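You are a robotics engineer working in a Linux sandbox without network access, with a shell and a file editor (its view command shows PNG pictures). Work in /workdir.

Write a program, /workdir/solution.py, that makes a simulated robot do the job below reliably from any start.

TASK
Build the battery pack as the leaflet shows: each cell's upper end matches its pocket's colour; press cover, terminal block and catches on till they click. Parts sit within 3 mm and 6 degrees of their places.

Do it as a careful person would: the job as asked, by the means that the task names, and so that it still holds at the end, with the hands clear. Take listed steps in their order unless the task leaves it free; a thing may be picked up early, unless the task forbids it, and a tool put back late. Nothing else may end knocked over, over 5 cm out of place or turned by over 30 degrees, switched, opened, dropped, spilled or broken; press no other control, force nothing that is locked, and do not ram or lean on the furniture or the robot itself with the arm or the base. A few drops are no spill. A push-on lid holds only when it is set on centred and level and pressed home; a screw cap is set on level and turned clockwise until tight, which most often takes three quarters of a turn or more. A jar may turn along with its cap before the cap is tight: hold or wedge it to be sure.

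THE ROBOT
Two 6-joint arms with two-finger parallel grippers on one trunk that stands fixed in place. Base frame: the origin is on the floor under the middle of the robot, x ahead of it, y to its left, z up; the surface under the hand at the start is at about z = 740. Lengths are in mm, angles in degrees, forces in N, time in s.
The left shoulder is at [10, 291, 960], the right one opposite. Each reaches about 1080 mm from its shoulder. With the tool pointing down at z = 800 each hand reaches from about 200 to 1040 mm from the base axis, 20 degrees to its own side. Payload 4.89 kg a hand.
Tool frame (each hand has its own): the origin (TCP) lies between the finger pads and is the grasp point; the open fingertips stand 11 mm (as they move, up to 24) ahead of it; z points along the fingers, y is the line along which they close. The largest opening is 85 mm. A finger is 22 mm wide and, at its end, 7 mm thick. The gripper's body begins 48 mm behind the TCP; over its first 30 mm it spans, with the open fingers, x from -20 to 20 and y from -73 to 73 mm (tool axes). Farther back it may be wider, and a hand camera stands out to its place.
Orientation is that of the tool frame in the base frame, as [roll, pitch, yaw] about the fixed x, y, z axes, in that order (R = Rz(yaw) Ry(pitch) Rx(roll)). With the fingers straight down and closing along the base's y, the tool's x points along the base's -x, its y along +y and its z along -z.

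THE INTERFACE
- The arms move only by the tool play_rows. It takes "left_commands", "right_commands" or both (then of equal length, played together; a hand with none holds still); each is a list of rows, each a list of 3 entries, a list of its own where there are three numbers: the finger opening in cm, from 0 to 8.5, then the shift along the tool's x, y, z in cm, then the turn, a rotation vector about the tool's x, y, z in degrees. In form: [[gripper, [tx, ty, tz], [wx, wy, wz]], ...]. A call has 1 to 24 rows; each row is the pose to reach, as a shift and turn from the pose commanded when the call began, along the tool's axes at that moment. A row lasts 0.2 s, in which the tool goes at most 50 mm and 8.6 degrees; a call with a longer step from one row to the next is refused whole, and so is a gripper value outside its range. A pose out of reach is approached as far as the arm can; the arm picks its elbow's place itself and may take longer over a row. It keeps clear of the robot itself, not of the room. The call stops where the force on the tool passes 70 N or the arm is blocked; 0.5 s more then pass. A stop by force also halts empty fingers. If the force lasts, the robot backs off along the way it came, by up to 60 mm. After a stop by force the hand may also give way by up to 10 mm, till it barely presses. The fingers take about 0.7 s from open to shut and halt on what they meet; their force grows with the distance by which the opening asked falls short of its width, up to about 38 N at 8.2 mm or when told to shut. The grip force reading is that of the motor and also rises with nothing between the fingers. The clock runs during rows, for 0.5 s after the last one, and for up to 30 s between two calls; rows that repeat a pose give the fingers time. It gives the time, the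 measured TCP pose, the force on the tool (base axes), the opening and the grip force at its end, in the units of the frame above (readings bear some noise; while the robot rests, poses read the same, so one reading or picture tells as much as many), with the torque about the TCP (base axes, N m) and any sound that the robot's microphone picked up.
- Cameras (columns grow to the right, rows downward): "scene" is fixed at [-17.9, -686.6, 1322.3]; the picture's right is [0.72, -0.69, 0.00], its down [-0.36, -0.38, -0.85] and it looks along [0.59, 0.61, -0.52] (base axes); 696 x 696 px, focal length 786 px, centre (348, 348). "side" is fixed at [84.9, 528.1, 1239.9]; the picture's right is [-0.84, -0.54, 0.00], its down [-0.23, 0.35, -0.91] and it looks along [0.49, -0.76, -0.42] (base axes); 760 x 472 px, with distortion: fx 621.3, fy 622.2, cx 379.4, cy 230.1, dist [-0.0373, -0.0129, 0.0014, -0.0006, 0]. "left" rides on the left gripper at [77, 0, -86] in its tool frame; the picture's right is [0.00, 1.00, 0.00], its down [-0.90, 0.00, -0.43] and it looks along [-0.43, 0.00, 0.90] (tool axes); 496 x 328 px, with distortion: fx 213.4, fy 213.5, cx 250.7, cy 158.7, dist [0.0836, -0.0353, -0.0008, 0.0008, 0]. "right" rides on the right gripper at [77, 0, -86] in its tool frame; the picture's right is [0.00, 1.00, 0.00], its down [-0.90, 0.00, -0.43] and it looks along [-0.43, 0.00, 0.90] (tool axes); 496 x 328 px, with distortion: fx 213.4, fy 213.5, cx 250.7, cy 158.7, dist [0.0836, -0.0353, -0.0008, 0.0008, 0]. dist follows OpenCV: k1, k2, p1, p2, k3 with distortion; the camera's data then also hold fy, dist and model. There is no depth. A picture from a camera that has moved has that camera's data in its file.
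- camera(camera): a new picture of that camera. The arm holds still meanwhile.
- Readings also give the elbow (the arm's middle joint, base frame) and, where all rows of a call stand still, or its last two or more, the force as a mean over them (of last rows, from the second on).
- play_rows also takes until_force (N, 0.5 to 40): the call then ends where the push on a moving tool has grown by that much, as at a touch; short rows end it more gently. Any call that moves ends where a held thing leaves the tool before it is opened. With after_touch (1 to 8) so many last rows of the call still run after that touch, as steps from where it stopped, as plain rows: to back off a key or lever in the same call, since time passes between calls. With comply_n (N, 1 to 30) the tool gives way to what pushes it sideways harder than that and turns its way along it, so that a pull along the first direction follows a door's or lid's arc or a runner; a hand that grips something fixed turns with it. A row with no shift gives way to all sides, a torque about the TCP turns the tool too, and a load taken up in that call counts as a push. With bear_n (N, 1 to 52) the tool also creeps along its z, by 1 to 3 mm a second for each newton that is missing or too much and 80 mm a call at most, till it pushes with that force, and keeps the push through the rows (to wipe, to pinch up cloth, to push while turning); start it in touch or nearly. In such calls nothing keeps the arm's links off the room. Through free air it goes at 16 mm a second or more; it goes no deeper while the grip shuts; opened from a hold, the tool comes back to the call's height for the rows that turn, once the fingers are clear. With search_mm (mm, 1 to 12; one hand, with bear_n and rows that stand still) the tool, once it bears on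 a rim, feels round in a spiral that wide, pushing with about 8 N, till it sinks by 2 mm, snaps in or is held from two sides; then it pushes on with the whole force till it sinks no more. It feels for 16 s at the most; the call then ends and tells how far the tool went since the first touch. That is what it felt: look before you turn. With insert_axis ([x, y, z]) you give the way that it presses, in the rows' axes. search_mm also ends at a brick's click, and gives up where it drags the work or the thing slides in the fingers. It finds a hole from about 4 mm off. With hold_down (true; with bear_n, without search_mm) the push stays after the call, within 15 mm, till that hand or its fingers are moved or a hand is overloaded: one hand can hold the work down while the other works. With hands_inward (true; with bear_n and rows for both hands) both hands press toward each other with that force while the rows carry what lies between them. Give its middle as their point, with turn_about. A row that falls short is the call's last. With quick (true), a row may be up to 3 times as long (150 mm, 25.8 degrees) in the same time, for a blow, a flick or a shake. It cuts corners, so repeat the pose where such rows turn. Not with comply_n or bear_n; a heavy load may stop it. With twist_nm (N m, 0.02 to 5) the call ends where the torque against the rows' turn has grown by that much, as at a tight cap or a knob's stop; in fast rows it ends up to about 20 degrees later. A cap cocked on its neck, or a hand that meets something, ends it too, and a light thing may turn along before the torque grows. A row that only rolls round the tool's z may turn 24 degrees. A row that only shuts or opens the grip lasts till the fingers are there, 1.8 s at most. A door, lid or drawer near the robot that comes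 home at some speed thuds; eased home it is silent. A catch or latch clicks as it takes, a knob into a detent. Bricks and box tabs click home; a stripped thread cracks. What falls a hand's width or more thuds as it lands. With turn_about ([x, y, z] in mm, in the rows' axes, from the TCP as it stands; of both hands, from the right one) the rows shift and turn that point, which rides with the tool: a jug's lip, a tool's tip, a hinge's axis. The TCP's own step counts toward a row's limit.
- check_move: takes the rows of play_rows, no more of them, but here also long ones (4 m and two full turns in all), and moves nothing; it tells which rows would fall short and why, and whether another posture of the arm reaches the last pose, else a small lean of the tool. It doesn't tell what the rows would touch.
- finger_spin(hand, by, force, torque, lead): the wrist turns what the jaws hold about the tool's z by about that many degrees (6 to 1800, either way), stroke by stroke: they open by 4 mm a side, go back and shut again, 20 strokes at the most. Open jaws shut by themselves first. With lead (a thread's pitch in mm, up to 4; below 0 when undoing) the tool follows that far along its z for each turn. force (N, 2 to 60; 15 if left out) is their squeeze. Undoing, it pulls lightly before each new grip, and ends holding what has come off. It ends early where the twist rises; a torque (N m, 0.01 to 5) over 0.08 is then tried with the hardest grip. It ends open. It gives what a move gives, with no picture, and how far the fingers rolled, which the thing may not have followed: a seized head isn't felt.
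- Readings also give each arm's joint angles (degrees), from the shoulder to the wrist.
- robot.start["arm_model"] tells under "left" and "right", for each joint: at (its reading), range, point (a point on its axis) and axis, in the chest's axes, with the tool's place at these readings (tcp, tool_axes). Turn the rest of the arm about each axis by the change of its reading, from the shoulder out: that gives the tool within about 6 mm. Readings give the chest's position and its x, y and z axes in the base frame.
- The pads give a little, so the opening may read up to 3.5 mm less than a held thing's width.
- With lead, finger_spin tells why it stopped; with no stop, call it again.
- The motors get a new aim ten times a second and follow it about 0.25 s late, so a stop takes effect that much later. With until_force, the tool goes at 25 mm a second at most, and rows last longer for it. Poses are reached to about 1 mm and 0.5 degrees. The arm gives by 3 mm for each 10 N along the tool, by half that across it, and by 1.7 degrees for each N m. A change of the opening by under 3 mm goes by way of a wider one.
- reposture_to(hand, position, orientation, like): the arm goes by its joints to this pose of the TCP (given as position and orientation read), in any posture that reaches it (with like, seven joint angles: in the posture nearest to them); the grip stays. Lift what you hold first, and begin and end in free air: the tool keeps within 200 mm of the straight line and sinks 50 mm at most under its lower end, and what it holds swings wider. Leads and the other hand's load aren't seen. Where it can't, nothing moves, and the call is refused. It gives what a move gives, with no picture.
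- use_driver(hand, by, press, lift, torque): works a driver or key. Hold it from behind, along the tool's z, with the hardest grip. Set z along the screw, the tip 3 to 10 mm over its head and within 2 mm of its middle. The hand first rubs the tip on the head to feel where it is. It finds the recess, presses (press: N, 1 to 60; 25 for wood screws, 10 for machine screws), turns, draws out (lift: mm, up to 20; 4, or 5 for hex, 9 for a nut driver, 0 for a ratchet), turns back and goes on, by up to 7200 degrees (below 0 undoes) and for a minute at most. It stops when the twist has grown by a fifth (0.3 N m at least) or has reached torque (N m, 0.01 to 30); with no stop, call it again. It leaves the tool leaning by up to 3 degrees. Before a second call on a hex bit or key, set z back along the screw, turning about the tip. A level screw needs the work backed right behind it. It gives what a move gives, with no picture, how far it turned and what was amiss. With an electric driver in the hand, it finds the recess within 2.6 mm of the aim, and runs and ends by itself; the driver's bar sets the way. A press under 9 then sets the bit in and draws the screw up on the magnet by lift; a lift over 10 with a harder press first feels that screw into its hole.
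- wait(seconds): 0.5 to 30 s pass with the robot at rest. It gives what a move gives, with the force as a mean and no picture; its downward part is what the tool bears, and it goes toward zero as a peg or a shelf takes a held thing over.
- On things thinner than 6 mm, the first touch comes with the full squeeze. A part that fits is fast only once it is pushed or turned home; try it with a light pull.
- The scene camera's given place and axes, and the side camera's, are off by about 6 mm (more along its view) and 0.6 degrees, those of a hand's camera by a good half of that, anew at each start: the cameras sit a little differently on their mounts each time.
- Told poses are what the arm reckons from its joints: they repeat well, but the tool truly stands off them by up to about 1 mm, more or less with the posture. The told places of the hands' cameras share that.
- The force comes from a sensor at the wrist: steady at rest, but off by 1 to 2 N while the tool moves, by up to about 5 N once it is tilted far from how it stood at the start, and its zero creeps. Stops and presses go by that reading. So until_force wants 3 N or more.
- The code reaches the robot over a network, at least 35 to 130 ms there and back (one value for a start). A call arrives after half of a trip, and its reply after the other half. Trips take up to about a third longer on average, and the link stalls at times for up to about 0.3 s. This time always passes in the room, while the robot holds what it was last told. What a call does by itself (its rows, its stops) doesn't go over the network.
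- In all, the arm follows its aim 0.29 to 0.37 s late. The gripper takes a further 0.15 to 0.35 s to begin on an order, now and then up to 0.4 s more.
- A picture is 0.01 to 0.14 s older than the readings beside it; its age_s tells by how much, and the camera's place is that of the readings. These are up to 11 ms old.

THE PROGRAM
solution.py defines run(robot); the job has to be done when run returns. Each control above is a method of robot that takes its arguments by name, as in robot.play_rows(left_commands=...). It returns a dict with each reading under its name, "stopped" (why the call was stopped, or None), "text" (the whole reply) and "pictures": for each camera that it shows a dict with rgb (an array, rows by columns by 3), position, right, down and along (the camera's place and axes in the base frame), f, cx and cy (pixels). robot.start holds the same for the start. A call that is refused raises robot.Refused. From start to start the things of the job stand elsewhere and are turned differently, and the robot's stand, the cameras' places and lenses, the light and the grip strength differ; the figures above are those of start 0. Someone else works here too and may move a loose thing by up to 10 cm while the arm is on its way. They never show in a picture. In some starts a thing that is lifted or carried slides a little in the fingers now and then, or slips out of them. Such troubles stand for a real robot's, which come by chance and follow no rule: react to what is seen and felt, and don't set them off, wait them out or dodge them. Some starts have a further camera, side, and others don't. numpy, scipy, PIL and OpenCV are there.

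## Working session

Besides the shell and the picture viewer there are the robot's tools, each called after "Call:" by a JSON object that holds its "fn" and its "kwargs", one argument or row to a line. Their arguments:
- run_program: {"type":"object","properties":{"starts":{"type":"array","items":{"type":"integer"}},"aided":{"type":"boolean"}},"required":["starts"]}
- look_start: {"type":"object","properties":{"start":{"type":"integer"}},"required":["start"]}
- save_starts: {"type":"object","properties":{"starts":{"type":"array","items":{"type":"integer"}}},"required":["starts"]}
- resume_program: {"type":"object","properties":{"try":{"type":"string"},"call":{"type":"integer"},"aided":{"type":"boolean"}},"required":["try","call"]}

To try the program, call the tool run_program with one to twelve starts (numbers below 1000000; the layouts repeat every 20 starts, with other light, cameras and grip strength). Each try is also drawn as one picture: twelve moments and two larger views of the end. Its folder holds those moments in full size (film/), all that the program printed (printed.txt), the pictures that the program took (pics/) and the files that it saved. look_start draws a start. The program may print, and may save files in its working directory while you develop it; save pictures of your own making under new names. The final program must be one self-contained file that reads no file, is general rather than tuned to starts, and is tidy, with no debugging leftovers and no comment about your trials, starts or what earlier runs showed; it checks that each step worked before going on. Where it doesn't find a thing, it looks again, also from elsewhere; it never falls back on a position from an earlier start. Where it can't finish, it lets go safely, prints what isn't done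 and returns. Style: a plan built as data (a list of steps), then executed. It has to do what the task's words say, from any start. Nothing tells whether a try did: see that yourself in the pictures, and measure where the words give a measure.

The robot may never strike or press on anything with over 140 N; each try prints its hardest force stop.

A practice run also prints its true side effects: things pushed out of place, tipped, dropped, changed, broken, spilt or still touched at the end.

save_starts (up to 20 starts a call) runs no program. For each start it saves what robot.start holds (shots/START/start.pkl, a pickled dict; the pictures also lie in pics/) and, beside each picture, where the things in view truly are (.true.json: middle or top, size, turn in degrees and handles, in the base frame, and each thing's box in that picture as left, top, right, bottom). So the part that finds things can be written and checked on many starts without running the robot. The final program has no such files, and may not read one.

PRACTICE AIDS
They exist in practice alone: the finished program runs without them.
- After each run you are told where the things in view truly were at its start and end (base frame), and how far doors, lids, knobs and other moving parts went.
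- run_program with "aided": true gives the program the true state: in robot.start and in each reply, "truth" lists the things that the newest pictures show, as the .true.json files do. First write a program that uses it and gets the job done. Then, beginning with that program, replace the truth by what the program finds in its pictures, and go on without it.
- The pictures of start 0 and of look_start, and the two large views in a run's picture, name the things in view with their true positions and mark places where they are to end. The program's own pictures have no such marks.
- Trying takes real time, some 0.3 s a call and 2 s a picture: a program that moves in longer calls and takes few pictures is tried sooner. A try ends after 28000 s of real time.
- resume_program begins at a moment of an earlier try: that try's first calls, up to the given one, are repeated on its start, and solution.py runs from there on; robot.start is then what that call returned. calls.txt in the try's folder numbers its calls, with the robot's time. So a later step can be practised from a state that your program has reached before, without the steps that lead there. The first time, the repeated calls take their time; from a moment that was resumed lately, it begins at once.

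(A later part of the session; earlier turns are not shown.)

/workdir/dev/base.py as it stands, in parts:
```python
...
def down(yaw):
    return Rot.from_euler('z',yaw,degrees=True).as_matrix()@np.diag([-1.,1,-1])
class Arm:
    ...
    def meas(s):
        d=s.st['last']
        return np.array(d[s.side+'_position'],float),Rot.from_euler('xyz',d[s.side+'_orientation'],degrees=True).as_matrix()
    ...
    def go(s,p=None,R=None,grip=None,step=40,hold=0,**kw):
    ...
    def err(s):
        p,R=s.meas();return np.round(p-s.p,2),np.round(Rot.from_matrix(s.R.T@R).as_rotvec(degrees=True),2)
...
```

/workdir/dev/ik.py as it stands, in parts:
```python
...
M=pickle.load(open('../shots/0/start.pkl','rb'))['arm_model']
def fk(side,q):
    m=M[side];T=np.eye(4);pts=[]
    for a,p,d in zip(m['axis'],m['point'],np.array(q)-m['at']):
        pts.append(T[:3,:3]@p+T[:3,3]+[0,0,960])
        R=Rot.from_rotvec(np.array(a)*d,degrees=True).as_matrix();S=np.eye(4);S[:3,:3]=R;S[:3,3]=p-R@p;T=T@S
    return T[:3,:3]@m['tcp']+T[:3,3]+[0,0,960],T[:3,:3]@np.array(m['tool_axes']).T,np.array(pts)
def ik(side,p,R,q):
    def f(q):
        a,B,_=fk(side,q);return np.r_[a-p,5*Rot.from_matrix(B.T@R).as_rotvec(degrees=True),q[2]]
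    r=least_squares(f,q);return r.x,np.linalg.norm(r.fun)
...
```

```bash
cd /workdir/dev; cat > ik2.py <<'E'
from ik import *
for H,ang,tilt in (([400,0,1100],30,45),([380,0,1080],40,55),([380,0,1120],30,35)):
      for side,a,tt,y in (('left',-ang,tilt,-ang),('left',-ang,tilt-90,-ang),('right',180-ang,180-tilt,-ang)):
        q=np.array(M[side]['at']);d=np.array([np.cos(np.radians(a)),np.sin(np.radians(a)),0])
        Rf=lambda t:Rot.from_rotvec(np.cross([0,0,-1],d)*t,degrees=True).as_matrix()@down(y)
        Q=[];X=[]
        for t in np.linspace(0,tt,15):
            q,e=ik(side,np.array(H)-Rf(tt)[:,2]*(35 if side=='left' else 95),Rf(t),q);Q.append(q);X.append(fk(side,q)[2][4:])
        print(H,side,tt,q.round(),round(e,1),np.min(Q,0).round(),np.max(Q,0).round(),'maxx',np.array(X)[...,0].max().round())
        print('    ',fk(side,q)[2][3:].round().tolist())
E
python3 ik2.py
cd ..; cat dev/base.py > solution.py; cat >> solution.py <<'E'
def run(robot):
    st={'last':robot.start};arms={s:Arm(robot,s,st) for s in('left','right')}
    pics=[]
    for s,k in(('left',1),('right',-1)):
        A=arms[s];A.go([*A.p[:2],max(A.p[2],1060)]);A.go([560,k*520,1130],down(0))
    for s,k in(('left',1),('right',-1)):
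        A=arms[s]
        for x,y in ((330,300),(330,60),(550,60),(770,60),(770,300),(550,300)):
            A.go([x,k*y,1045],down(0),hold=1);o=robot.camera(camera=s);pics.append((s,o['pictures'][s],A.meas(),o['truth']))
            if abs(A.err()[0]).max()>2:print(s,x,y,A.err())
        A.go([560,k*520,1130],down(0))
    pickle.dump((robot.start,pics),open('pics.pkl','wb'))
E
```

```text
[400, 0, 1100] left 45 [ 41. -13.   0. 125. 157.  97.   8.] 0.0 [ 37. -13.  -0.  92.  93.  90.   7.] [ 41.   1.   0. 125. 157.  97.   8.] maxx 379.0
     [[-17.0, 477.0, 1374.0], [259.0, 241.0, 1226.0], [176.0, 144.0, 1226.0], [292.0, 63.0, 1225.0]]
[400, 0, 1100] left -45 [35. 37.  0. 43. 35. 87.  3.] 0.0 [35.  8. -0. 43. 35. 87.  3.] [36. 37.  0. 85. 92. 90.  6.] maxx 584.0
     [[267.0, 267.0, 1298.0], [584.0, 47.0, 1366.0], [511.0, -57.0, 1366.0], [508.0, -63.0, 1225.0]]
[400, 0, 1100] right 135 [ 16.  63.  -0.  64. -18.  59. -37.] 0.0 [ 12.   8.  -0.  64. -18.  48. -37.] [ 30.  63.   0.  97. 106.  90.  60.] maxx 730.0
     [[421.0, -306.0, 1154.0], [721.0, -218.0, 918.0], [685.0, -96.0, 918.0], [545.0, -84.0, 932.0]]
[380, 0, 1080] left 55 [ 36. -14.   0. 138. 178.  87.  -2.] 0.0 [ 36. -16.  -0.  97.  96.  87.  -2.] [ 38.  -1.   0. 138. 178.  90.  -2.] maxx 358.0
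     [[-29.0, 477.0, 1372.0], [235.0, 282.0, 1157.0], [160.0, 180.0, 1157.0], [269.0, 93.0, 1182.0]]
[380, 0, 1080] left -35 [38. 28. -0. 58. 51. 91. -1.] 0.0 [38.  5. -0. 58. 51. 90. -2.] [38. 28.  0. 89. 95. 91. -1.] maxx 517.0
     [[210.0, 291.0, 1336.0], [517.0, 48.0, 1364.0], [438.0, -51.0, 1364.0], [458.0, -65.0, 1225.0]]
[380, 0, 1080] right 125 [ 11.  54.  -0.  76.  -8.  50. -36.] 0.0 [  8.   5.  -0.  76.  -8.  42. -36.] [ 30.  54.   0. 102. 107.  90.  70.] maxx 690.0
     [[397.0, -346.0, 1208.0], [690.0, -287.0, 953.0], [665.0, -163.0, 953.0], [529.0, -125.0, 944.0]]
[380, 0, 1120] left 35 [ 42. -14.   0. 116. 137.  97.   9.] 0.0 [ 38. -14.  -0.  89.  89.  90.   8.] [ 42.  -0.   0. 116. 137.  97.  10.] maxx 363.0
     [[-22.0, 483.0, 1372.0], [265.0, 229.0, 1290.0], [181.0, 134.0, 1290.0], [292.0, 51.0, 1265.0]]
[380, 0, 1120] left -55 [36. 43.  0. 33. 22. 85.  3.] 0.0 [36.  6. -0. 33. 22. 85.  3.] [38. 43.  0. 84. 90. 90.  8.] maxx 603.0
     [[293.0, 245.0, 1269.0], [603.0, 23.0, 1361.0], [530.0, -80.0, 1361.0], [506.0, -73.0, 1221.0]]
[380, 0, 1120] right 145 [ 20.  63.  -0.  71. -22.  64. -45.] 0.0 [ 13.   6.  -0.  70. -22.  47. -45.] [ 32.  63.   0.  99. 105.  90.  62.] maxx 702.0
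     [[411.0, -282.0, 1155.0], [677.0, -184.0, 885.0], [633.0, -65.0, 885.0], [498.0, -68.0, 926.0]]
```

Call:
{"fn": "run_program", "kwargs": {
  "starts": [8,9,18,24,46],
  "aided": true
}}

```text
start 8: the program ran to its end; ended at 38 s after 30 calls; force stops 0; side effects: none; picture: runs/004_start8/film.png
truly, at the start (base frame, mm): battery shell middle [753.0, -42.0, 767.0], turned -99.0 degrees; battery cell middle [695.0, 93.0, 761.0], turned -170.0 degrees; battery cell middle [861.0, 187.0, 761.0], turned 57.0 degrees; battery cell middle [877.0, 17.0, 761.0], turned 60.0 degrees; battery cell middle [647.0, -3.0, 761.0], turned -46.0 degrees; battery cell middle [739.0, 149.0, 761.0], turned 57.0 degrees; battery cell middle [567.0, 59.0, 761.0], turned 170.0 degrees; battery cell middle [771.0, 101.0, 761.0], turned 74.0 degrees; battery cell middle [836.0, 66.0, 761.0], turned -100.0 degrees; battery cell middle [649.0, 116.0, 761.0], turned 92.0 degrees; battery cell middle [926.0, -11.0, 761.0], turned -90.0 degrees; link plate middle [885.0, -268.0, 747.0], turned 42.0 degrees; battery cover middle [865.0, -112.0, 777.0], turned -103.0 degrees; terminal block middle [637.0, -291.0, 747.0], turned -147.0 degrees; release catch middle [602.0, -107.0, 749.0], turned 161.0 degrees; release catch middle [592.0, -157.0, 749.0], turned -70.0 degrees
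truly, at the end (base frame, mm): battery shell middle [753.0, -42.0, 767.0], turned -99.0 degrees; battery cell middle [695.0, 93.0, 761.0], turned -170.0 degrees; battery cell middle [861.0, 187.0, 761.0], turned 57.0 degrees; battery cell middle [877.0, 17.0, 761.0], turned 60.0 degrees; battery cell middle [647.0, -3.0, 761.0], turned -46.0 degrees; battery cell middle [739.0, 149.0, 761.0], turned 57.0 degrees; battery cell middle [567.0, 59.0, 761.0], turned 170.0 degrees; battery cell middle [771.0, 101.0, 761.0], turned 74.0 degrees; battery cell middle [836.0, 66.0, 761.0], turned -100.0 degrees; battery cell middle [649.0, 116.0, 761.0], turned 92.0 degrees; battery cell middle [926.0, -11.0, 761.0], turned -90.0 degrees; link plate middle [885.0, -268.0, 747.0], turned 42.0 degrees; battery cover middle [865.0, -112.0, 777.0], turned -103.0 degrees; terminal block middle [637.0, -291.0, 747.0], turned -147.0 degrees; release catch middle [602.0, -107.0, 749.0], turned 161.0 degrees; release catch middle [592.0, -157.0, 749.0], turned -70.0 degrees

start 9: the program ran to its end; ended at 39 s after 30 calls; force stops 0; side effects: none; picture: runs/004_start9/film.png
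truly, at the start (base frame, mm): battery shell middle [504.0, -54.0, 767.0], turned 2.0 degrees; battery cell middle [395.0, -5.0, 761.0], turned -131.0 degrees; battery cell middle [595.0, 56.0, 761.0], turned 93.0 degrees; battery cell middle [626.0, -88.0, 761.0], turned -126.0 degrees; battery cell middle [690.0, 199.0, 761.0], turned 115.0 degrees; battery cell middle [542.0, 121.0, 761.0], turned 82.0 degrees; battery cell middle [613.0, -26.0, 761.0], turned 131.0 degrees; battery cell middle [476.0, 40.0, 761.0], turned 69.0 degrees; battery cell middle [381.0, 102.0, 761.0], turned -173.0 degrees; battery cell middle [421.0, 68.0, 761.0], turned 96.0 degrees; battery cell middle [422.0, 146.0, 761.0], turned 21.0 degrees; link plate middle [393.0, -245.0, 747.0], turned -72.0 degrees; battery cover middle [658.0, -317.0, 777.0], turned 78.0 degrees; terminal block middle [577.0, -233.0, 747.0], turned -140.0 degrees; release catch middle [564.0, -312.0, 749.0], turned -34.0 degrees; release catch middle [494.0, -154.0, 749.0], turned 43.0 degrees
truly, at the end (base frame, mm): battery shell middle [504.0, -54.0, 767.0], turned 2.0 degrees; battery cell middle [395.0, -5.0, 761.0], turned -131.0 degrees; battery cell middle [595.0, 56.0, 761.0], turned 93.0 degrees; battery cell middle [626.0, -88.0, 761.0], turned -126.0 degrees; battery cell middle [690.0, 199.0, 761.0], turned 115.0 degrees; battery cell middle [542.0, 121.0, 761.0], turned 82.0 degrees; battery cell middle [613.0, -26.0, 761.0], turned 131.0 degrees; battery cell middle [476.0, 40.0, 761.0], turned 69.0 degrees; battery cell middle [381.0, 102.0, 761.0], turned -173.0 degrees; battery cell middle [421.0, 68.0, 761.0], turned 96.0 degrees; battery cell middle [422.0, 146.0, 761.0], turned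 21.0 degrees; link plate middle [393.0, -245.0, 747.0], turned -72.0 degrees; battery cover middle [658.0, -317.0, 777.0], turned 78.0 degrees; terminal block middle [577.0, -233.0, 747.0], turned -140.0 degrees; release catch middle [564.0, -312.0, 749.0], turned -34.0 degrees; release catch middle [494.0, -154.0, 749.0], turned 43.0 degrees

start 18: the program ran to its end; ended at 38 s after 30 calls; force stops 0; side effects: none; picture: runs/004_start18/film.png
truly, at the start (base frame, mm): battery shell middle [317.0, 334.0, 767.0], turned -111.0 degrees; battery cell middle [479.0, 39.0, 761.0], turned -28.0 degrees; battery cell middle [579.0, 201.0, 761.0], turned 125.0 degrees; battery cell middle [554.0, 280.0, 761.0], turned -103.0 degrees; battery cell middle [390.0, 180.0, 761.0], turned -87.0 degrees; battery cell middle [522.0, 236.0, 761.0], turned 121.0 degrees; battery cell middle [564.0, 156.0, 761.0], turned 13.0 degrees; battery cell middle [436.0, 237.0, 761.0], turned 55.0 degrees; battery cell middle [513.0, -33.0, 761.0], turned 75.0 degrees; battery cell middle [484.0, 350.0, 761.0], turned 78.0 degrees; battery cell middle [294.0, -101.0, 761.0], turned -6.0 degrees; link plate middle [321.0, 52.0, 747.0], turned 158.0 degrees; battery cover middle [429.0, -93.0, 777.0], turned -115.0 degrees; terminal block middle [592.0, 77.0, 747.0], turned -156.0 degrees; release catch middle [438.0, 119.0, 749.0], turned -42.0 degrees; release catch middle [330.0, 160.0, 749.0], turned -179.0 degrees
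truly, at the end (base frame, mm): battery shell middle [317.0, 334.0, 767.0], turned -111.0 degrees; battery cell middle [479.0, 39.0, 761.0], turned -28.0 degrees; battery cell middle [579.0, 201.0, 761.0], turned 125.0 degrees; battery cell middle [554.0, 280.0, 761.0], turned -103.0 degrees; battery cell middle [390.0, 180.0, 761.0], turned -87.0 degrees; battery cell middle [522.0, 236.0, 761.0], turned 121.0 degrees; battery cell middle [564.0, 156.0, 761.0], turned 13.0 degrees; battery cell middle [436.0, 237.0, 761.0], turned 55.0 degrees; battery cell middle [513.0, -33.0, 761.0], turned 75.0 degrees; battery cell middle [484.0, 350.0, 761.0], turned 78.0 degrees; battery cell middle [294.0, -101.0, 761.0], turned -6.0 degrees; link plate middle [321.0, 52.0, 747.0], turned 158.0 degrees; battery cover middle [429.0, -93.0, 777.0], turned -115.0 degrees; terminal block middle [592.0, 77.0, 747.0], turned -156.0 degrees; release catch middle [438.0, 119.0, 749.0], turned -42.0 degrees; release catch middle [330.0, 160.0, 749.0], turned -179.0 degrees

start 24: the program ran to its end; ended at 40 s after 30 calls; force stops 0; side effects: none; picture: runs/004_start24/film.png
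truly, at the start (base frame, mm): battery shell middle [507.0, -93.0, 767.0], turned -158.0 degrees; battery cell middle [430.0, 126.0, 761.0], turned -31.0 degrees; battery cell middle [617.0, 63.0, 761.0], turned 67.0 degrees; battery cell middle [346.0, 29.0, 761.0], turned -72.0 degrees; battery cell middle [444.0, -231.0, 761.0], turned 156.0 degrees; battery cell middle [538.0, -7.0, 761.0], turned 120.0 degrees; battery cell middle [639.0, -96.0, 761.0], turned 34.0 degrees; battery cell middle [398.0, 13.0, 761.0], turned 83.0 degrees; battery cell middle [404.0, -278.0, 761.0], turned -180.0 degrees; battery cell middle [485.0, -3.0, 761.0], turned 124.0 degrees; battery cell middle [655.0, -13.0, 761.0], turned 157.0 degrees; link plate middle [384.0, -390.0, 747.0], turned 157.0 degrees; battery cover middle [523.0, -248.0, 777.0], turned -92.0 degrees; terminal block middle [374.0, -89.0, 747.0], turned -86.0 degrees; release catch middle [620.0, -177.0, 749.0], turned 56.0 degrees; release catch middle [705.0, -338.0, 749.0], turned 156.0 degrees
truly, at the end (base frame, mm): battery shell middle [507.0, -93.0, 767.0], turned -158.0 degrees; battery cell middle [430.0, 126.0, 761.0], turned -31.0 degrees; battery cell middle [617.0, 63.0, 761.0], turned 67.0 degrees; battery cell middle [346.0, 29.0, 761.0], turned -72.0 degrees; battery cell middle [444.0, -231.0, 761.0], turned 156.0 degrees; battery cell middle [538.0, -7.0, 761.0], turned 120.0 degrees; battery cell middle [639.0, -96.0, 761.0], turned 34.0 degrees; battery cell middle [398.0, 13.0, 761.0], turned 83.0 degrees; battery cell middle [404.0, -278.0, 761.0], turned -180.0 degrees; battery cell middle [485.0, -3.0, 761.0], turned 124.0 degrees; battery cell middle [655.0, -13.0, 761.0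], turned 157.0 degrees; link plate middle [384.0, -390.0, 747.0], turned 157.0 degrees; battery cover middle [523.0, -248.0, 777.0], turned -92.0 degrees; terminal block middle [374.0, -89.0, 747.0], turned -86.0 degrees; release catch middle [620.0, -177.0, 749.0], turned 56.0 degrees; release catch middle [705.0, -338.0, 749.0], turned 156.0 degrees

start 46: the program ran to its end; ended at 40 s after 30 calls; force stops 0; side effects: none; picture: runs/004_start46/film.png
truly, at the start (base frame, mm): battery shell middle [627.0, 71.0, 767.0], turned 15.0 degrees; battery cell middle [495.0, 169.0, 761.0], turned -103.0 degrees; battery cell middle [619.0, 246.0, 761.0], turned 99.0 degrees; battery cell middle [692.0, 197.0, 761.0], turned 14.0 degrees; battery cell middle [608.0, -15.0, 761.0], turned 41.0 degrees; battery cell middle [608.0, 153.0, 761.0], turned 119.0 degrees; battery cell middle [522.0, 96.0, 761.0], turned 109.0 degrees; battery cell middle [556.0, 180.0, 761.0], turned 66.0 degrees; battery cell middle [506.0, 304.0, 761.0], turned -63.0 degrees; battery cell middle [570.0, 252.0, 761.0], turned 82.0 degrees; battery cell middle [401.0, 16.0, 761.0], turned -37.0 degrees; link plate middle [606.0, -176.0, 747.0], turned 89.0 degrees; battery cover middle [427.0, -78.0, 777.0], turned -178.0 degrees; terminal block middle [711.0, -16.0, 747.0], turned 63.0 degrees; release catch middle [505.0, -219.0, 749.0], turned -21.0 degrees; release catch middle [682.0, -135.0, 749.0], turned 49.0 degrees
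truly, at the end (base frame, mm): battery shell middle [627.0, 71.0, 767.0], turned 15.0 degrees; battery cell middle [495.0, 169.0, 761.0], turned -103.0 degrees; battery cell middle [619.0, 246.0, 761.0], turned 99.0 degrees; battery cell middle [692.0, 197.0, 761.0], turned 14.0 degrees; battery cell middle [608.0, -15.0, 761.0], turned 41.0 degrees; battery cell middle [608.0, 153.0, 761.0], turned 119.0 degrees; battery cell middle [522.0, 96.0, 761.0], turned 109.0 degrees; battery cell middle [556.0, 180.0, 761.0], turned 66.0 degrees; battery cell middle [506.0, 304.0, 761.0], turned -63.0 degrees; battery cell middle [570.0, 252.0, 761.0], turned 82.0 degrees; battery cell middle [401.0, 16.0, 761.0], turned -37.0 degrees; link plate middle [606.0, -176.0, 747.0], turned 89.0 degrees; battery cover middle [427.0, -78.0, 777.0], turned -178.0 degrees; terminal block middle [711.0, -16.0, 747.0], turned 63.0 degrees; release catch middle [505.0, -219.0, 749.0], turned -21.0 degrees; release catch middle [682.0, -135.0, 749.0], turned 49.0 degrees
```

```bash
cd /workdir
cat runs/004_*/printed.txt; python3 -c "
import pickle,cv2,numpy as np
R=[]
for s,ii in((8,(2,3,9,10)),(9,(1,2,5,11)),(18,(0,1,5,7)),(24,(1,2,6,11)),(46,(1,2,5,8))):
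    P=pickle.load(open(f'runs/004_start{s}/pics.pkl','rb'))[1]
    R.append(np.hstack([P[i][1]['rgb'][:290,:,::-1] for i in ii]))
cv2.imwrite('dev/b.png',np.vstack(R))
"
```

```text
(no output)
```

View /workdir/dev/b.png

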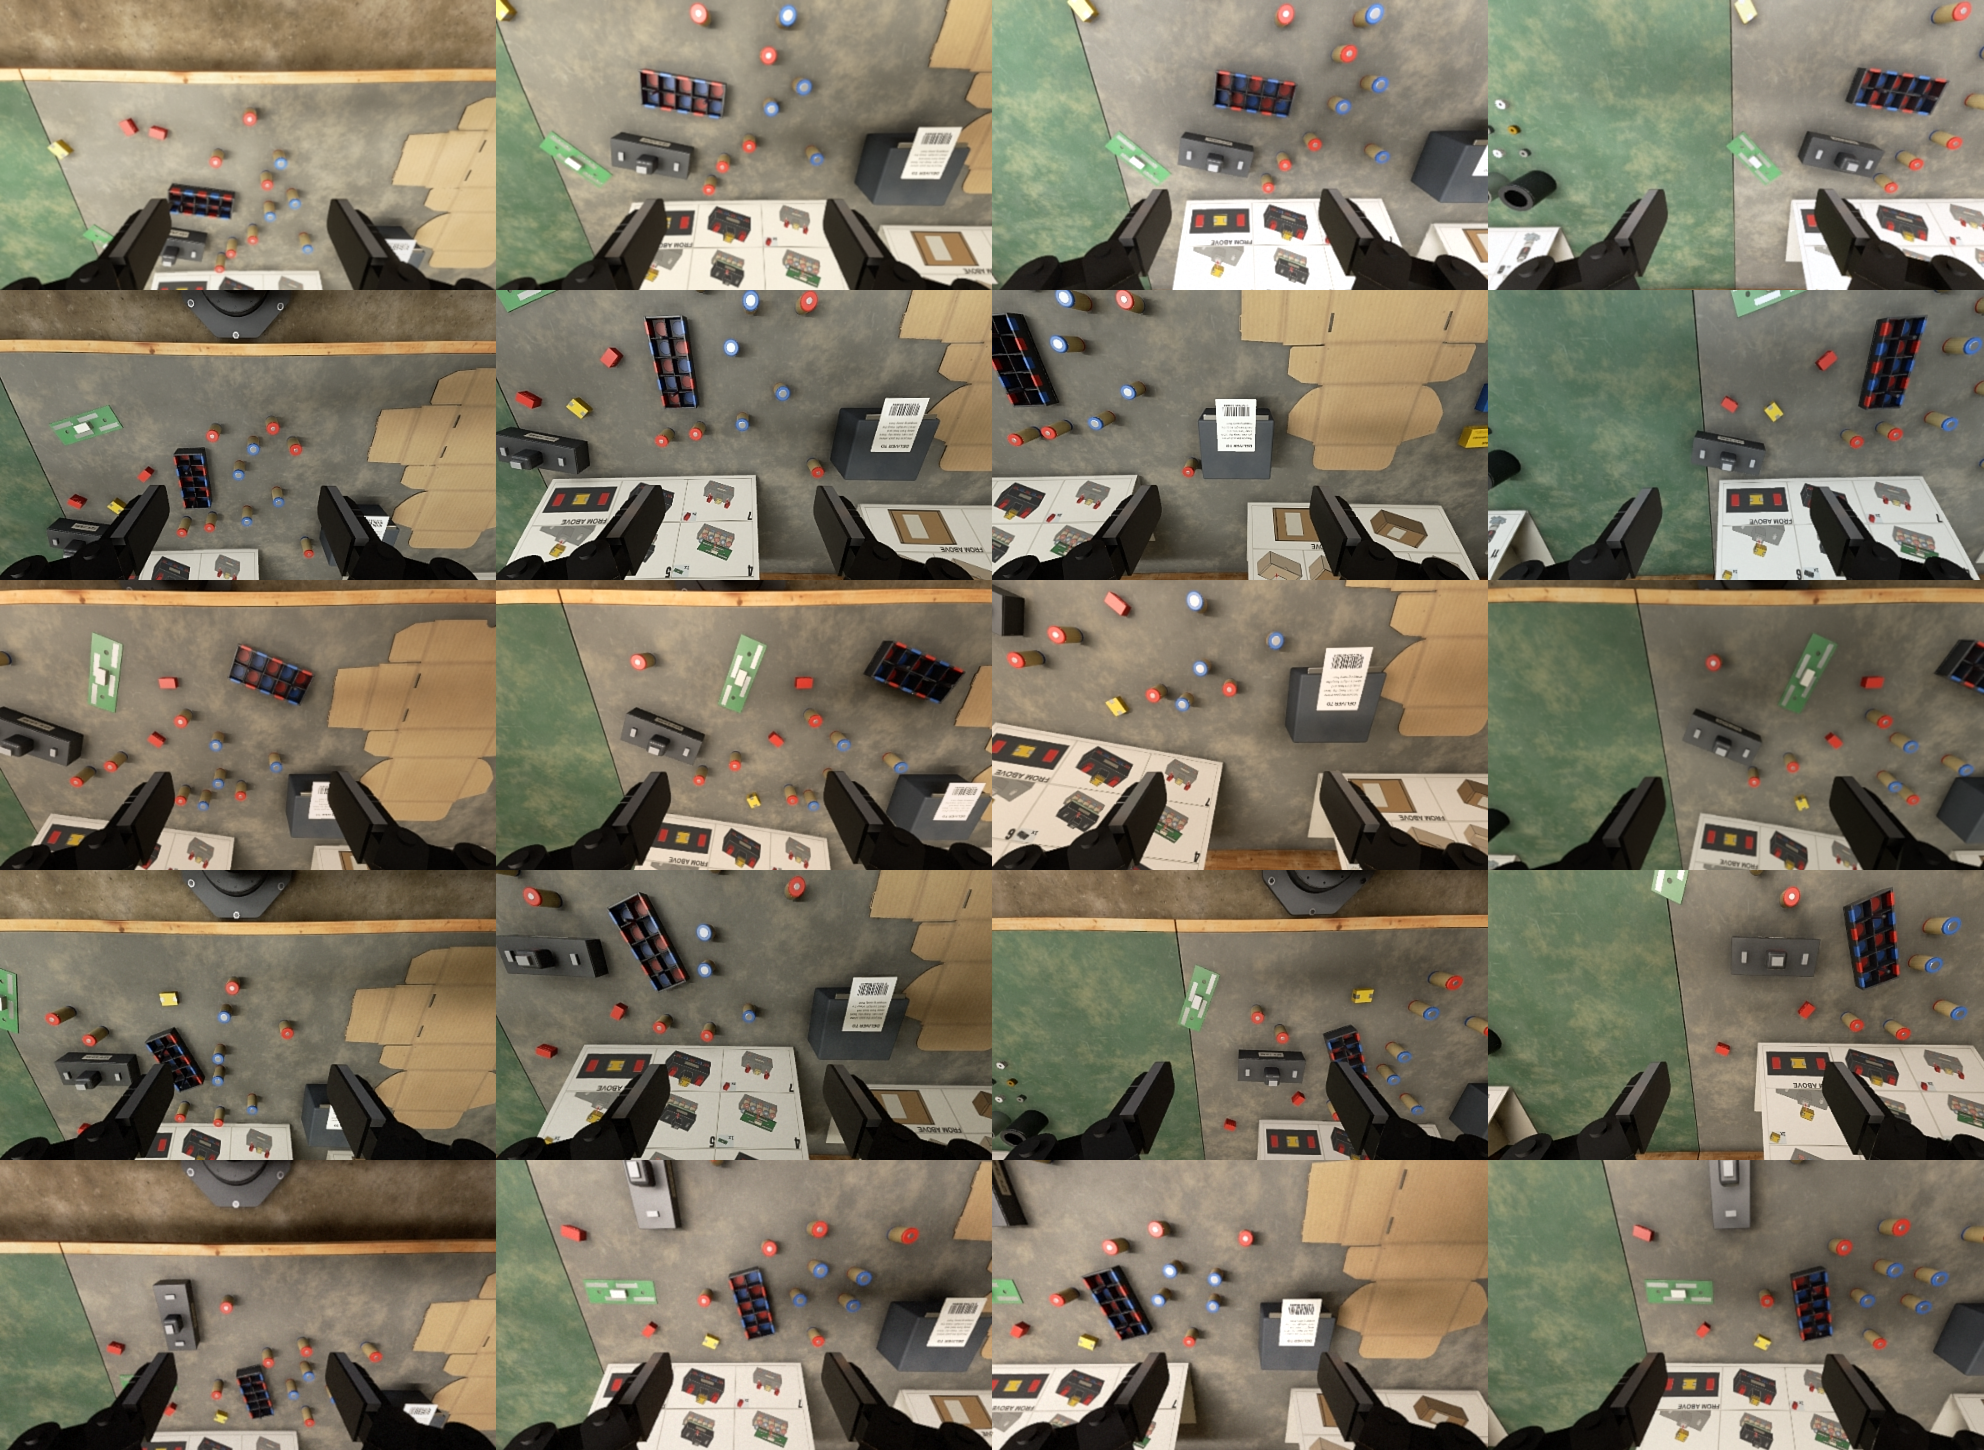

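```bash
cd /workdir; mkdir -p src
cat > src/a_shapes.py <<'E'
"""Builds the battery pack: ten cells, link plate, cover, terminal block and two catches.

The hand cameras find the parts by fitting their outlines to the edges in the pictures. PLAN lists
the leaflet's steps; each one is carried out, checked, and tried again if it did not work.
Lengths are in mm, angles in degrees, forces in N. Poses are 4 x 4 matrices.
"""
from dataclasses import dataclass, field
from itertools import product

import cv2
import numpy as np
from scipy.spatial.transform import Rotation

TABLE = 740.0
UP = np.array([0.0, 0.0, 1.0])


# ---------------------------------------------------------------- poses

def frame(shift=(0, 0, 0), turn=(0, 0, 0)):
    """The pose with this origin and this rotation vector."""
    pose = np.eye(4)
    pose[:3, :3] = cv2.Rodrigues(np.radians(np.array(turn, float)))[0]
    pose[:3, 3] = shift
    return pose


def level(x=0.0, y=0.0, z=0.0, yaw=0.0):
    return frame((x, y, z), (0, 0, yaw))


def inverse(pose):
    return np.linalg.inv(pose)


def carry(pose, points):
    return np.asarray(points, float) @ pose[:3, :3].T + pose[:3, 3]


def turn_of(pose):
    return Rotation.from_matrix(pose[:3, :3]).as_rotvec(degrees=True)


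def bearing(vector):
    return float(np.degrees(np.arctan2(vector[1], vector[0])))


def yaw_of(pose):
    return bearing(pose[:, 0])


def apart(first, second):
    """The horizontal distance between two poses."""
    return float(np.linalg.norm(first[:2, 3] - second[:2, 3]))


def unit(vectors):
    return vectors / np.maximum(np.linalg.norm(vectors, axis=-1, keepdims=True), 1e-9)


def wrap(angle, period=360.0):
    return (angle + period / 2) % period - period / 2


# ---------------------------------------------------------------- shapes

RED, BLUE, YELLOW, GREEN, LIGHT, DARK, VIVID = range(7)


def colour_maps(rgb):
    """One map for each of the colours above: how much of it each pixel shows."""
    r, g, b = cv2.split(cv2.GaussianBlur(rgb.astype(np.float32), (0, 0), 0.7))
    light = (r + g + b) / 3
    maps = [r - g - 0.5 * np.maximum(g - b, 0), b - r, np.minimum(r, g) - b, g - np.maximum(r, b),
            light, 255 - light, np.max([r, g, b], 0) - 0.4 * np.min([r, g, b], 0)]
    return np.maximum(maps, 0)


@dataclass
class Shape:
    """What a camera can see of a thing, and what the thing hides.

    Each row of edges holds five vectors: a point, the edge's direction, the way in which its
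    colour falls off, and the normals of the two faces that meet there. Such an edge shows where
    just one of them faces the camera; with no normals it always shows.
    Each solid is convex and given by its planes.
    """
    edges: np.ndarray = field(default_factory=lambda: np.zeros((0, 5, 3)))
    colours: np.ndarray = field(default_factory=lambda: np.zeros(0, int))
    solids: tuple = ()

    def __add__(self, other):
        return Shape(np.concatenate([self.edges, other.edges]),
                     np.concatenate([self.colours, other.colours]), self.solids + other.solids)

    def at(self, pose):
        edges = self.edges @ pose[:3, :3].T
        edges[:, 0] += pose[:3, 3]
        back = inverse(pose)
        return Shape(edges, self.colours, tuple(planes @ back for planes in self.solids))


def union(shapes):
    return sum(shapes, Shape())


def rectangle(length, width, x=0.0, y=0.0):
    signs = np.array([(1, 1, 0), (-1, 1, 0), (-1, -1, 0), (1, -1, 0)])
    return signs * (length / 2, width / 2, 0) + (x, y, 0)


def circle(diameter, x=0.0, corners=24):
    angles = np.arange(corners) * 2 * np.pi / corners
    return np.c_[np.cos(angles), np.sin(angles), 0 * angles] * diameter / 2 + (x, 0, 0)


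def sides(polygon):
    """Start, end and outward normal of each side."""
    ends = np.roll(polygon, -1, 0)
    return list(zip(polygon, ends, unit(np.cross(ends - polygon, UP))))


def line(start, end, outward, colour, faces=np.zeros((2, 3)), spacing=4.0):
    count = max(1, round(np.linalg.norm(end - start) / spacing))
    edges = [[start + (end - start) * (i + 0.5) / count, unit(end - start), unit(outward), *faces]
             for i in range(count)]
    return Shape(np.array(edges), np.full(count, colour))


def patch(polygon, z, colour, sign=1, spacing=4.0):
    """The outline of a level patch that has more (sign 1) or less (-1) of a colour."""
    return union(line(a + z * UP, b + z * UP, sign * normal, colour, spacing=spacing)
                 for a, b, normal in sides(polygon))


def band(polygon, z, colour, sign):
    """The line round a prism above (sign 1) or below (-1) which it has a colour."""
    return union(line(a + z * UP, b + z * UP, -sign * UP, colour) for a, b, _ in sides(polygon))


def rim(polygon, z, colour, sign, spacing=4.0):
    """The silhouette along the upper (sign 1) or lower (-1) end of a prism."""
    return union(line(a + z * UP, b + z * UP, n + sign * UP, colour, (n, sign * UP), spacing)
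                 for a, b, n in sides(polygon))


def flanks(polygon, low, high, colour):
    """The silhouette along the upright edges of a prism."""
    walls = sides(polygon)
    return union(line(b + low * UP, b + high * UP, n + m, colour, (n, m))
                 for (_, b, n), (_, _, m) in zip(walls, walls[1:] + walls[:1]))


def solid(polygon, low, high):
    walls = [(*normal, -normal @ a) for a, _, normal in sides(polygon)]
    return Shape(solids=(np.array(walls + [(0, 0, 1, -high), (0, 0, -1, low)]),))


def block(length, width, height, colour):
    base = rectangle(length, width)
    return (patch(base, height, colour, spacing=3) + rim(base, 0, colour, -1)
            + flanks(base, 0, height, colour) + solid(base, 0, height))


PITCH = 26.2
CELL_LENGTH = 42.3
POCKETS = [(PITCH * column, PITCH / 2 * row, BLUE if (column % 2 == 0) == (row > 0) else RED)
           for row in (1, -1) for column in range(-2, 3)]
POSTS = (-1.5 * PITCH, 1.5 * PITCH)
STUDS = (-47.0, 47.0)


def cell_shape(upper, lower):
    body = circle(22.2)
    button = circle(7.5 if upper == RED else 12, corners=10)
    return (rim(body, 41.3, upper, 1) + band(body, 38.2, upper, 1) + patch(button, 42.3, upper, -1)
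            + rim(body, 1.0, lower, -1) + band(body, 4.1, lower, -1) + flanks(body, 6, 36, YELLOW)
            + solid(body, 0.5, 41.8))


def cell_sketch(upper):
    return patch(circle(22, corners=16), 40, upper) + patch(circle(10, corners=4), 42, upper, -1)


def shell_shape():
    base = rectangle(133.8, 55.2)
    shape = rim(base, 0, DARK, -1, 8) + solid(base, 0, 25.5)
    for x, y, colour in POCKETS:
        for a, b, normal in sides(rectangle(16, 3.6, x, 2 * y) + 28.4 * UP):
            shape += (line(a, b, normal, VIVID) if abs(normal[1]) > 0.5
                      else line(a, b, normal, colour, spacing=1.8))
    walls = [rectangle(1.8, 14, PITCH * (i - 1.5), y) for i in range(4) for y in (-14, 14)]
    walls += [rectangle(14, 1.8, PITCH * i) for i in range(-2, 3)]
    shape += union(line(a, b, normal, LIGHT, spacing=7) for wall in walls
                   for a, b, normal in sides(wall + 25.6 * UP) if np.linalg.norm(a - b) > 5)
    return shape + union(solid(circle(6, x, 6), 25, 54) for x in POSTS)


def shell_sketch():
    return union(patch(rectangle(16, 6, x, 2 * y), 27, colour, spacing=12)
                 for x, y, colour in POCKETS)


def plate_outlines(spacing):
    strips = [rectangle(38, 8, x * sign, 13.1 * sign) for x in (39.3, -13.1) for sign in (1, -1)]
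    return (patch(rectangle(124, 46), 2, GREEN, spacing=spacing)
            + union(patch(strip, 2, GREEN, -1, 1.5 * spacing) for strip in strips)
            + patch(rectangle(26, 14), 13.6, LIGHT, spacing=0.7 * spacing))


def plate_shape():
    return (plate_outlines(6) + union(patch(circle(6.2, x, 8), 1.5, GREEN, -1) for x in POSTS)
            + solid(rectangle(124, 46), 0, 1.4) + solid(rectangle(26, 14), 0, 13.6))


def cover_studs(spacing):
    return (union(patch(rectangle(8, 16, x), 43.6, LIGHT, spacing=spacing) for x in STUDS)
            + patch(rectangle(16, 12), 73.6, LIGHT, spacing=spacing))


def cover_shape():
    base = rectangle(133.8, 55.2)
    return (cover_studs(2.7) + rim(base, 0, DARK, -1, 7) + rim(base, 37.6, DARK, 1, 10)
            + solid(base, 0, 37.6) + solid(rectangle(30, 26), 37, 67.6))


def cover_sketch():
    return cover_studs(4) + patch(rectangle(134, 55), 37.6, DARK, spacing=20)


def lying_cell_sketch():
    return (patch(rectangle(6, 20, 19.5), 13, RED, spacing=5)
            + patch(rectangle(6, 20, -19.5), 13, BLUE, spacing=5)
            + patch(rectangle(34, 22), 13, YELLOW, spacing=10))


@dataclass(eq=False)
class Kind:
    """A sort of part, standing on the plane z = 0, and how the fingers take it."""
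    name: str
    size: tuple
    shape: Shape
    sketch: Shape  # a few level outlines, to search a wide area with
    period: float  # the least turn after which it looks the same; 0 if it is round
    grips: dict  # the width between the fingers for each yaw of the hand on the part
    tip_height: float  # of the fingertips over the part's foot


CELL_SIZE = (22, 22, CELL_LENGTH)
LAID_DOWN = frame((-CELL_LENGTH / 2, 0, 11), (0, 90, 0))
TURNED_OVER = frame((0, 0, CELL_LENGTH), (180, 0, 0))

SHELL = Kind("shell", (134, 55, 54), shell_shape(), shell_sketch(), 360, {}, 0)
RED_CELL = Kind("cell, red end up", CELL_SIZE, cell_shape(RED, BLUE), cell_sketch(RED),
                0, {0: 22}, 30)
BLUE_CELL = Kind("cell, blue end up", CELL_SIZE, cell_shape(BLUE, RED), cell_sketch(BLUE),
                 0, {0: 22}, 30)
LYING_CELL = Kind("cell on its side", (CELL_LENGTH, 22, 22), RED_CELL.shape.at(LAID_DOWN),
                  lying_cell_sketch(), 360, {0: 22}, 3)
PLATE = Kind("link plate", (124, 46, 13.6), plate_shape(), plate_outlines(14), 180, {0: 14}, 4)
COVER = Kind("cover", (134, 55, 73.6), cover_shape(), cover_sketch(), 180, {0: 26, 90: 30}, 41)
TERMINAL = Kind("terminal block", (28, 22, 15), block(28, 22, 15, YELLOW),
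                patch(rectangle(28, 22), 13, YELLOW), 180, {0: 22, 90: 28}, 3)
CATCH = Kind("catch", (16, 26, 18), block(16, 26, 18, RED),
             patch(rectangle(16, 26), 15, RED), 180, {0: 16, 90: 26}, 4)
E
cat > src/b_vision.py <<'E'


# ---------------------------------------------------------------- vision

GRID = 2.0  # mm between the places that a search tries
LEAST_CONTRAST = 5.0  # grey levels a pixel, across an edge
ON_TABLE = (20, 20, 0, 0, 0, 20)  # how far a fit may shift and turn a part, along its own axes
ANY_HEIGHT = (20, 20, 5, 0, 0, 20)


def hidden(points, eye, solids):
    """Which points have a solid between them and the eye."""
    result = np.zeros(len(points), bool)
    distance = np.linalg.norm(points - eye, axis=1)
    for planes in solids:
        here = points @ planes[:, :3].T + planes[:, 3]
        fall = here - (planes[:, :3] @ eye + planes[:, 3]) + 1e-9
        enter = np.where(fall > 0, here / fall, 0).max(1, initial=0)
        leave = np.where(fall < 0, here / fall, 1).min(1, initial=1)
        result |= (leave - enter) * distance > 1.2
    return result


class Picture:
    """A picture of a hand's camera, with the tool's pose and the solids that ride on the hand."""

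    def __init__(self, data, hand, tool, load):
        self.maps = colour_maps(data["rgb"]).astype(np.float16)
        self.focal = np.array([data["f"], data.get("fy", data["f"])])
        self.centre = np.array([data["cx"], data["cy"]]) - 0.5
        self.distortion = data.get("dist", np.zeros(5))
        self.hand, self.tool = hand, tool
        self.solids = load.at(tool).solids

    @property
    def camera(self):
        return self.tool @ self.hand.mount

    def project(self, points, camera=None):
        camera = self.camera if camera is None else camera
        local = (points - camera[:3, 3]) @ camera[:3, :3]
        x, y = np.clip(local[:, :2] / np.maximum(local[:, 2:], 1), -1.4, 1.4).T
        k1, k2, p1, p2, k3 = self.distortion
        r2 = x * x + y * y
        radial = 1 + r2 * (k1 + r2 * (k2 + r2 * k3))
        bent = np.c_[x * radial + 2 * p1 * x * y + p2 * (r2 + 2 * x * x),
                     y * radial + 2 * p2 * x * y + p1 * (r2 + 2 * y * y)]
        return bent * self.focal + self.centre

    def sees(self, points, solids=()):
        pixels = self.project(points)
        inside = ((pixels > 4) & (pixels < np.array(self.maps.shape[:0:-1]) - 5)).all(1)
        return inside & ~hidden(points, self.camera[:3, 3], self.solids + solids)

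    def read(self, colour, pixels):
        return cv2.remap(self.maps[colour].astype(np.float32), pixels.astype(np.float32), None,
                         cv2.INTER_CUBIC, borderMode=cv2.BORDER_REPLICATE)


@dataclass
class Matches:
    """The edges found in a picture for points of a shape."""
    picture: Picture
    points: np.ndarray  # in the shape's own frame
    pixels: np.ndarray
    normals: np.ndarray
    expected: int  # how many points should have shown an edge

    def misses(self, pose, camera=None):
        seen = self.picture.project(carry(pose, self.points), camera)
        return ((seen - self.pixels) * self.normals).sum(1)


def match(shape, pose, picture, span):
    """Looks across each visible edge of the shape, span mm either way, for that edge."""
    placed = shape.at(pose)
    sight = picture.camera[:3, 3] - placed.edges[:, 0]
    facing = np.einsum("nfk,nk->nf", placed.edges[:, 3:], sight)
    shown = np.flatnonzero(facing.prod(1) <= 0)
    shown = shown[picture.sees(placed.edges[shown, 0], placed.solids)]
    if not len(shown):
        return Matches(picture, np.zeros((0, 3)), np.zeros((0, 2)), np.zeros((0, 2)), 0)
    points, along, outward = placed.edges[shown, :3].transpose(1, 0, 2)
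    pixels = picture.project(points)
    normals = unit((picture.project(points + 0.1 * along) - pixels)[:, ::-1] * (1, -1))
    normals *= np.sign(((picture.project(points + 0.1 * outward) - pixels) * normals)
                       .sum(1, keepdims=True))
    reach = round(max(2.0, span * picture.focal[0] / np.linalg.norm(sight[shown], axis=1).mean()))
    steps = np.arange(-reach - 0.75, reach + 0.8, 0.25)
    profiles = np.zeros((len(shown), len(steps)))
    for colour in np.unique(shape.colours[shown]):
        rows = shape.colours[shown] == colour
        across = pixels[rows, None] + normals[rows, None] * steps[:, None]
        profiles[rows] = picture.read(colour, across)
    fall, steps = profiles[:, :-4] - profiles[:, 4:], steps[3:-3]
    middle = fall[:, 1:-1]
    peaks = middle * ((middle >= fall[:, :-2]) & (middle > fall[:, 2:]) & (middle > LEAST_CONTRAST))
    offsets = steps[(peaks * np.exp(-0.7 * (steps / reach) ** 2)).argmax(1)]
    found = peaks.any(1)
    pixels = pixels + normals * offsets[:, None]
    return Matches(picture, shape.edges[shown[found], 0], pixels[found], normals[found], len(shown))


def solve(misses, values, spread, tolerance):
    """A robust Gauss-Newton step on values, each of which lies within about its spread of zero."""
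    spread = np.array(spread, float)
    free = np.flatnonzero(spread)
    errors = misses(values)
    slopes = np.array([misses(values + 0.01 * np.eye(len(values))[i]) - errors for i in free]) * 100
    prior = spread[free] ** -2.0
    step = np.zeros(len(free))
    for _ in range(10):
        weighted = slopes / (1 + ((errors + step @ slopes) / tolerance) ** 2)
        step = -np.linalg.solve(weighted @ slopes.T + np.diag(prior),
                                weighted @ errors + prior * values[free])
    return values + np.eye(len(values))[:, free] @ step


def fit(shape, guess, pictures, spread=ON_TABLE, spans=(4, 3, 2, 1.5, 1)):
    """The pose near the guess that suits the pictures best, and the share of edges that agree."""
    values = np.zeros(6)

    def misses(trial):
        return np.concatenate([m.misses(guess @ frame(trial[:3], trial[3:])) for m in matches])

    for span in spans:
        pose = guess @ frame(values[:3], values[3:])
        matches = [match(shape, pose, picture, span) for picture in pictures]
        values = solve(misses, values, spread, max(0.7, span / 2))
    agreeing = np.count_nonzero(np.abs(misses(values)) < 1.0)
    expected = max(20, sum(m.expected for m in matches))
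    return guess @ frame(values[:3], values[3:]), agreeing / expected


class Ground:
    """A square of the table as a set of pictures shows it, for searching."""

    def __init__(self, pictures, middle, reach):
        self.pictures = pictures
        ticks = np.arange(-reach, reach + GRID, GRID)
        self.places = np.stack(np.meshgrid(ticks + middle[0], ticks + middle[1], indexing="ij"), -1)
        self.size = self.places.shape[:2]
        self.fields = {}

    def views(self, colour, height):
        """For each picture: a level plane's colour, and where the picture shows that plane."""
        coarse = cv2.resize(self.places, (len(self.places) // 3,) * 2)
        points = np.c_[coarse.reshape(-1, 2), np.full(coarse[..., 0].size, TABLE + height)]
        for picture in self.pictures:
            seen = picture.sees(points) & (unit(picture.camera[:3, 3] - points)[:, 2] > 0.7)
            if seen.any():
                pixels = cv2.resize(picture.project(points).reshape(coarse.shape), self.size)
                seen = cv2.resize(seen.reshape(coarse.shape[:2]).astype(np.float32), self.size)
                yield picture.read(colour, pixels), seen > 0.99

    def edge_field(self, colour, height):
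        """The way in which the colour falls off on a level plane, up to length 1 at clear edges."""
        if (colour, height) not in self.fields:
            total, count = np.zeros((2, *self.size), np.float32), np.zeros(self.size, np.float32)
            for view, seen in self.views(colour, height):
                slope = np.array(np.gradient(cv2.GaussianBlur(view, (0, 0), 0.8), GRID))
                total -= seen * slope / np.sqrt((slope ** 2).sum(0) + 9)
                count += seen
            self.fields[colour, height] = total / np.maximum(count, 1)
        return self.fields[colour, height]

    def guesses(self, sketch, period, count):
        """The upright poses at which a sketch suits the pictures best."""
        radius = np.linalg.norm(sketch.edges[:, 0, :2], axis=1).max()
        margin, side = int(radius / GRID) + 2, len(self.places)
        keys = list(zip(sketch.colours, sketch.edges[:, 0, 2].round()))
        fields = {key: np.pad(self.edge_field(*key), [(0, 0), (margin, margin), (margin, margin)])
                  for key in set(keys)}
        best, best_yaw = np.zeros(self.size, np.float32), np.zeros(self.size)
        for yaw in np.arange(0, period or 1, 4 if radius > 40 else 12):
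            edges = sketch.at(level(yaw=yaw)).edges.astype(np.float32)
            score = np.zeros_like(best)
            corners = np.round(edges[:, 0, :2] / GRID).astype(int) + margin
            for key, (i, j), outward in zip(keys, corners, edges[:, 2]):
                window = fields[key][:, i:i + side, j:j + side]
                score += window[0] * outward[0] + window[1] * outward[1]
            best_yaw[score > best] = yaw
            best = np.maximum(best, score)
        peaks = np.argwhere((best == cv2.dilate(best, np.ones((9, 9)))) & (best > 0.2 * len(keys)))
        peaks = sorted(map(tuple, peaks), key=lambda peak: -best[peak])[:count]
        return [level(*self.places[peak], TABLE, best_yaw[peak]) for peak in peaks]

    def find(self, kind, count, spread=ON_TABLE):
        """Fitted poses of parts of this kind with their scores, the best first."""
        found = []
        for guess in self.guesses(kind.sketch, kind.period, count):
            near = [p for p in self.pictures if unit(p.camera[:3, 3] - guess[:3, 3])[2] > 0.6]
            if near:
                found.append(fit(kind.shape, guess, near, spread))
        return sorted(found, key=lambda item: -item[1])
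E
cat > src/c_hand.py <<'E'


# ---------------------------------------------------------------- hands

def tip_reach(gap):
    """How far the fingertips stand ahead of the TCP at this opening."""
    return float(np.interp(gap, (0, 25, 40, 55, 70, 85), (24.3, 24.2, 23, 20.3, 16.3, 11)))


def gripper_shape(gap):
    """The solids of the gripper, in the tool's frame."""
    shape = solid(rectangle(60, 100), -75, -48)
    for side in (1, -1):
        shape += solid(rectangle(24, 10, 0, side * (gap / 2 + 5)), -20, tip_reach(gap) + 1)
        shape += solid(rectangle(40, 36, 0, side * (gap / 2 + 15)), -48, tip_reach(gap) - 38)
    return shape
E
cat > dev/t_survey.py <<'E'
import sys,pickle,time,glob,types
exec(''.join(open(f).read() for f in sorted(glob.glob('/workdir/src/[abc]_*.py'))))
def TT(p,R):
    M=np.eye(4);M[:3,:3]=R;M[:3,3]=p;return M
NOM=TT([76.85,0,-86],Rotation.from_euler('xyz',[-25.49,0,90],degrees=True).as_matrix())
NAMES={SHELL:'battery shell',RED_CELL:'battery cell',BLUE_CELL:'battery cell',LYING_CELL:'x',PLATE:'link plate',COVER:'battery cover',TERMINAL:'terminal block',CATCH:'release catch'}
for f in sys.argv[1:]:
    st,P=pickle.load(open(f,'rb'));H={s:types.SimpleNamespace(mount=NOM) for s in('left','right')}
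    truth={tuple(t['centre']):t for p in P for t in (p[3]['things'] if isinstance(p[3],dict) else p[3])}.values()
    pics=[Picture(p[1],H[p[0]],TT(*p[2]),gripper_shape(85)) for p in P]
    t0=time.time();sh=[t for t in truth if t['name']=='battery shell'][0];S=level(*sh['centre'][:2],740,sh['yaw']);ms=[];o=[]
    for p in pics:
        r=Ground([p],p.tool[:2,3]+(40,0),280).find(SHELL,2,ANY_HEIGHT)
        o+=[(round(s,2),round(apart(q,S))) for q,s in r]
        if r and r[0][1]>.6: ms.append(match(SHELL.shape,r[0][0],p,1))
    print(f,round(time.time()-t0,1),[(float(a),b) for a,b in o])
    for h in H.values():
        v=np.zeros(6)
        for tol in(5,2,1): v=solve(lambda v:np.concatenate([m.misses(S,m.picture.camera@frame(v[:3],v[3:])) for m in ms if m.picture.hand is h]),v,(4,4,4,.5,.5,.5),tol)
        h.mount=h.mount@frame(v[:3],v[3:])
    G=Ground(pics,(580,0),480)
    for k,n in((RED_CELL,12),(BLUE_CELL,12),(LYING_CELL,4),(PLATE,3),(COVER,4),(TERMINAL,4),(CATCH,8)):
        t0=time.time();r=G.find(k,n);good=[];bad=[]
        tt=[t for t in truth if t['name']==NAMES[k] and (t['tilt']==180)==(k is BLUE_CELL)]
        for q,s in r:
            d=min([np.linalg.norm(q[:2,3]-t['centre'][:2]) for t in tt],default=99)
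            if d<4: good.append(f'{s:.2f}/{d:.1f}')
            elif s>.3: bad.append(f'{s:.2f}@{q[0,3]:.0f},{q[1,3]:.0f}')
        print(f'  {k.name[:10]} {time.time()-t0:.1f}s {len(good)}/{len(tt)}',*good,'|',*bad[:3])
E
OMP_NUM_THREADS=1 python3 dev/t_survey.py runs/004_start*/pics.pkl
```

```text
runs/004_start18/pics.pkl 3.4 [(0.78, 3), (0.67, 25), (0.87, 3), (0.53, 54), (0.17, 465), (0.14, 481), (0.35, 621), (0.3, 620), (0.37, 659), (0.25, 611), (0.34, 654), (0.18, 705)]Traceback (most recent call last):
  File "/workdir/dev/t_survey.py", line 19, in <module>
    for tol in(5,2,1): v=solve(lambda v:np.concatenate([m.misses(S,m.picture.camera@frame(v[:3],v[3:])) for m in ms if m.picture.hand is h]),v,(4,4,4,.5,.5,.5),tol)
                         ~~~~~^^^^^^^^^^^^^^^^^^^^^^^^^^^^^^^^^^^^^^^^^^^^^^^^^^^^^^^^^^^^^^^^^^^^^^^^^^^^^^^^^^^^^^^^^^^^^^^^^^^^^^^^^^^^^^^^^^^^^^^^^^^^^^^^^^^^^^
  File "<string>", line 373, in solve
  File "/workdir/dev/t_survey.py", line 19, in <lambda>
    for tol in(5,2,1): v=solve(lambda v:np.concatenate([m.misses(S,m.picture.camera@frame(v[:3],v[3:])) for m in ms if m.picture.hand is h]),v,(4,4,4,.5,.5,.5),tol)
                                        ~~~~~~~~~~~~~~^^^^^^^^^^^^^^^^^^^^^^^^^^^^^^^^^^^^^^^^^^^^^^^^^^^^^^^^^^^^^^^^^^^^^^^^^^^^^^^^^^^^^^
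ValueError: need at least one array to concatenate
```

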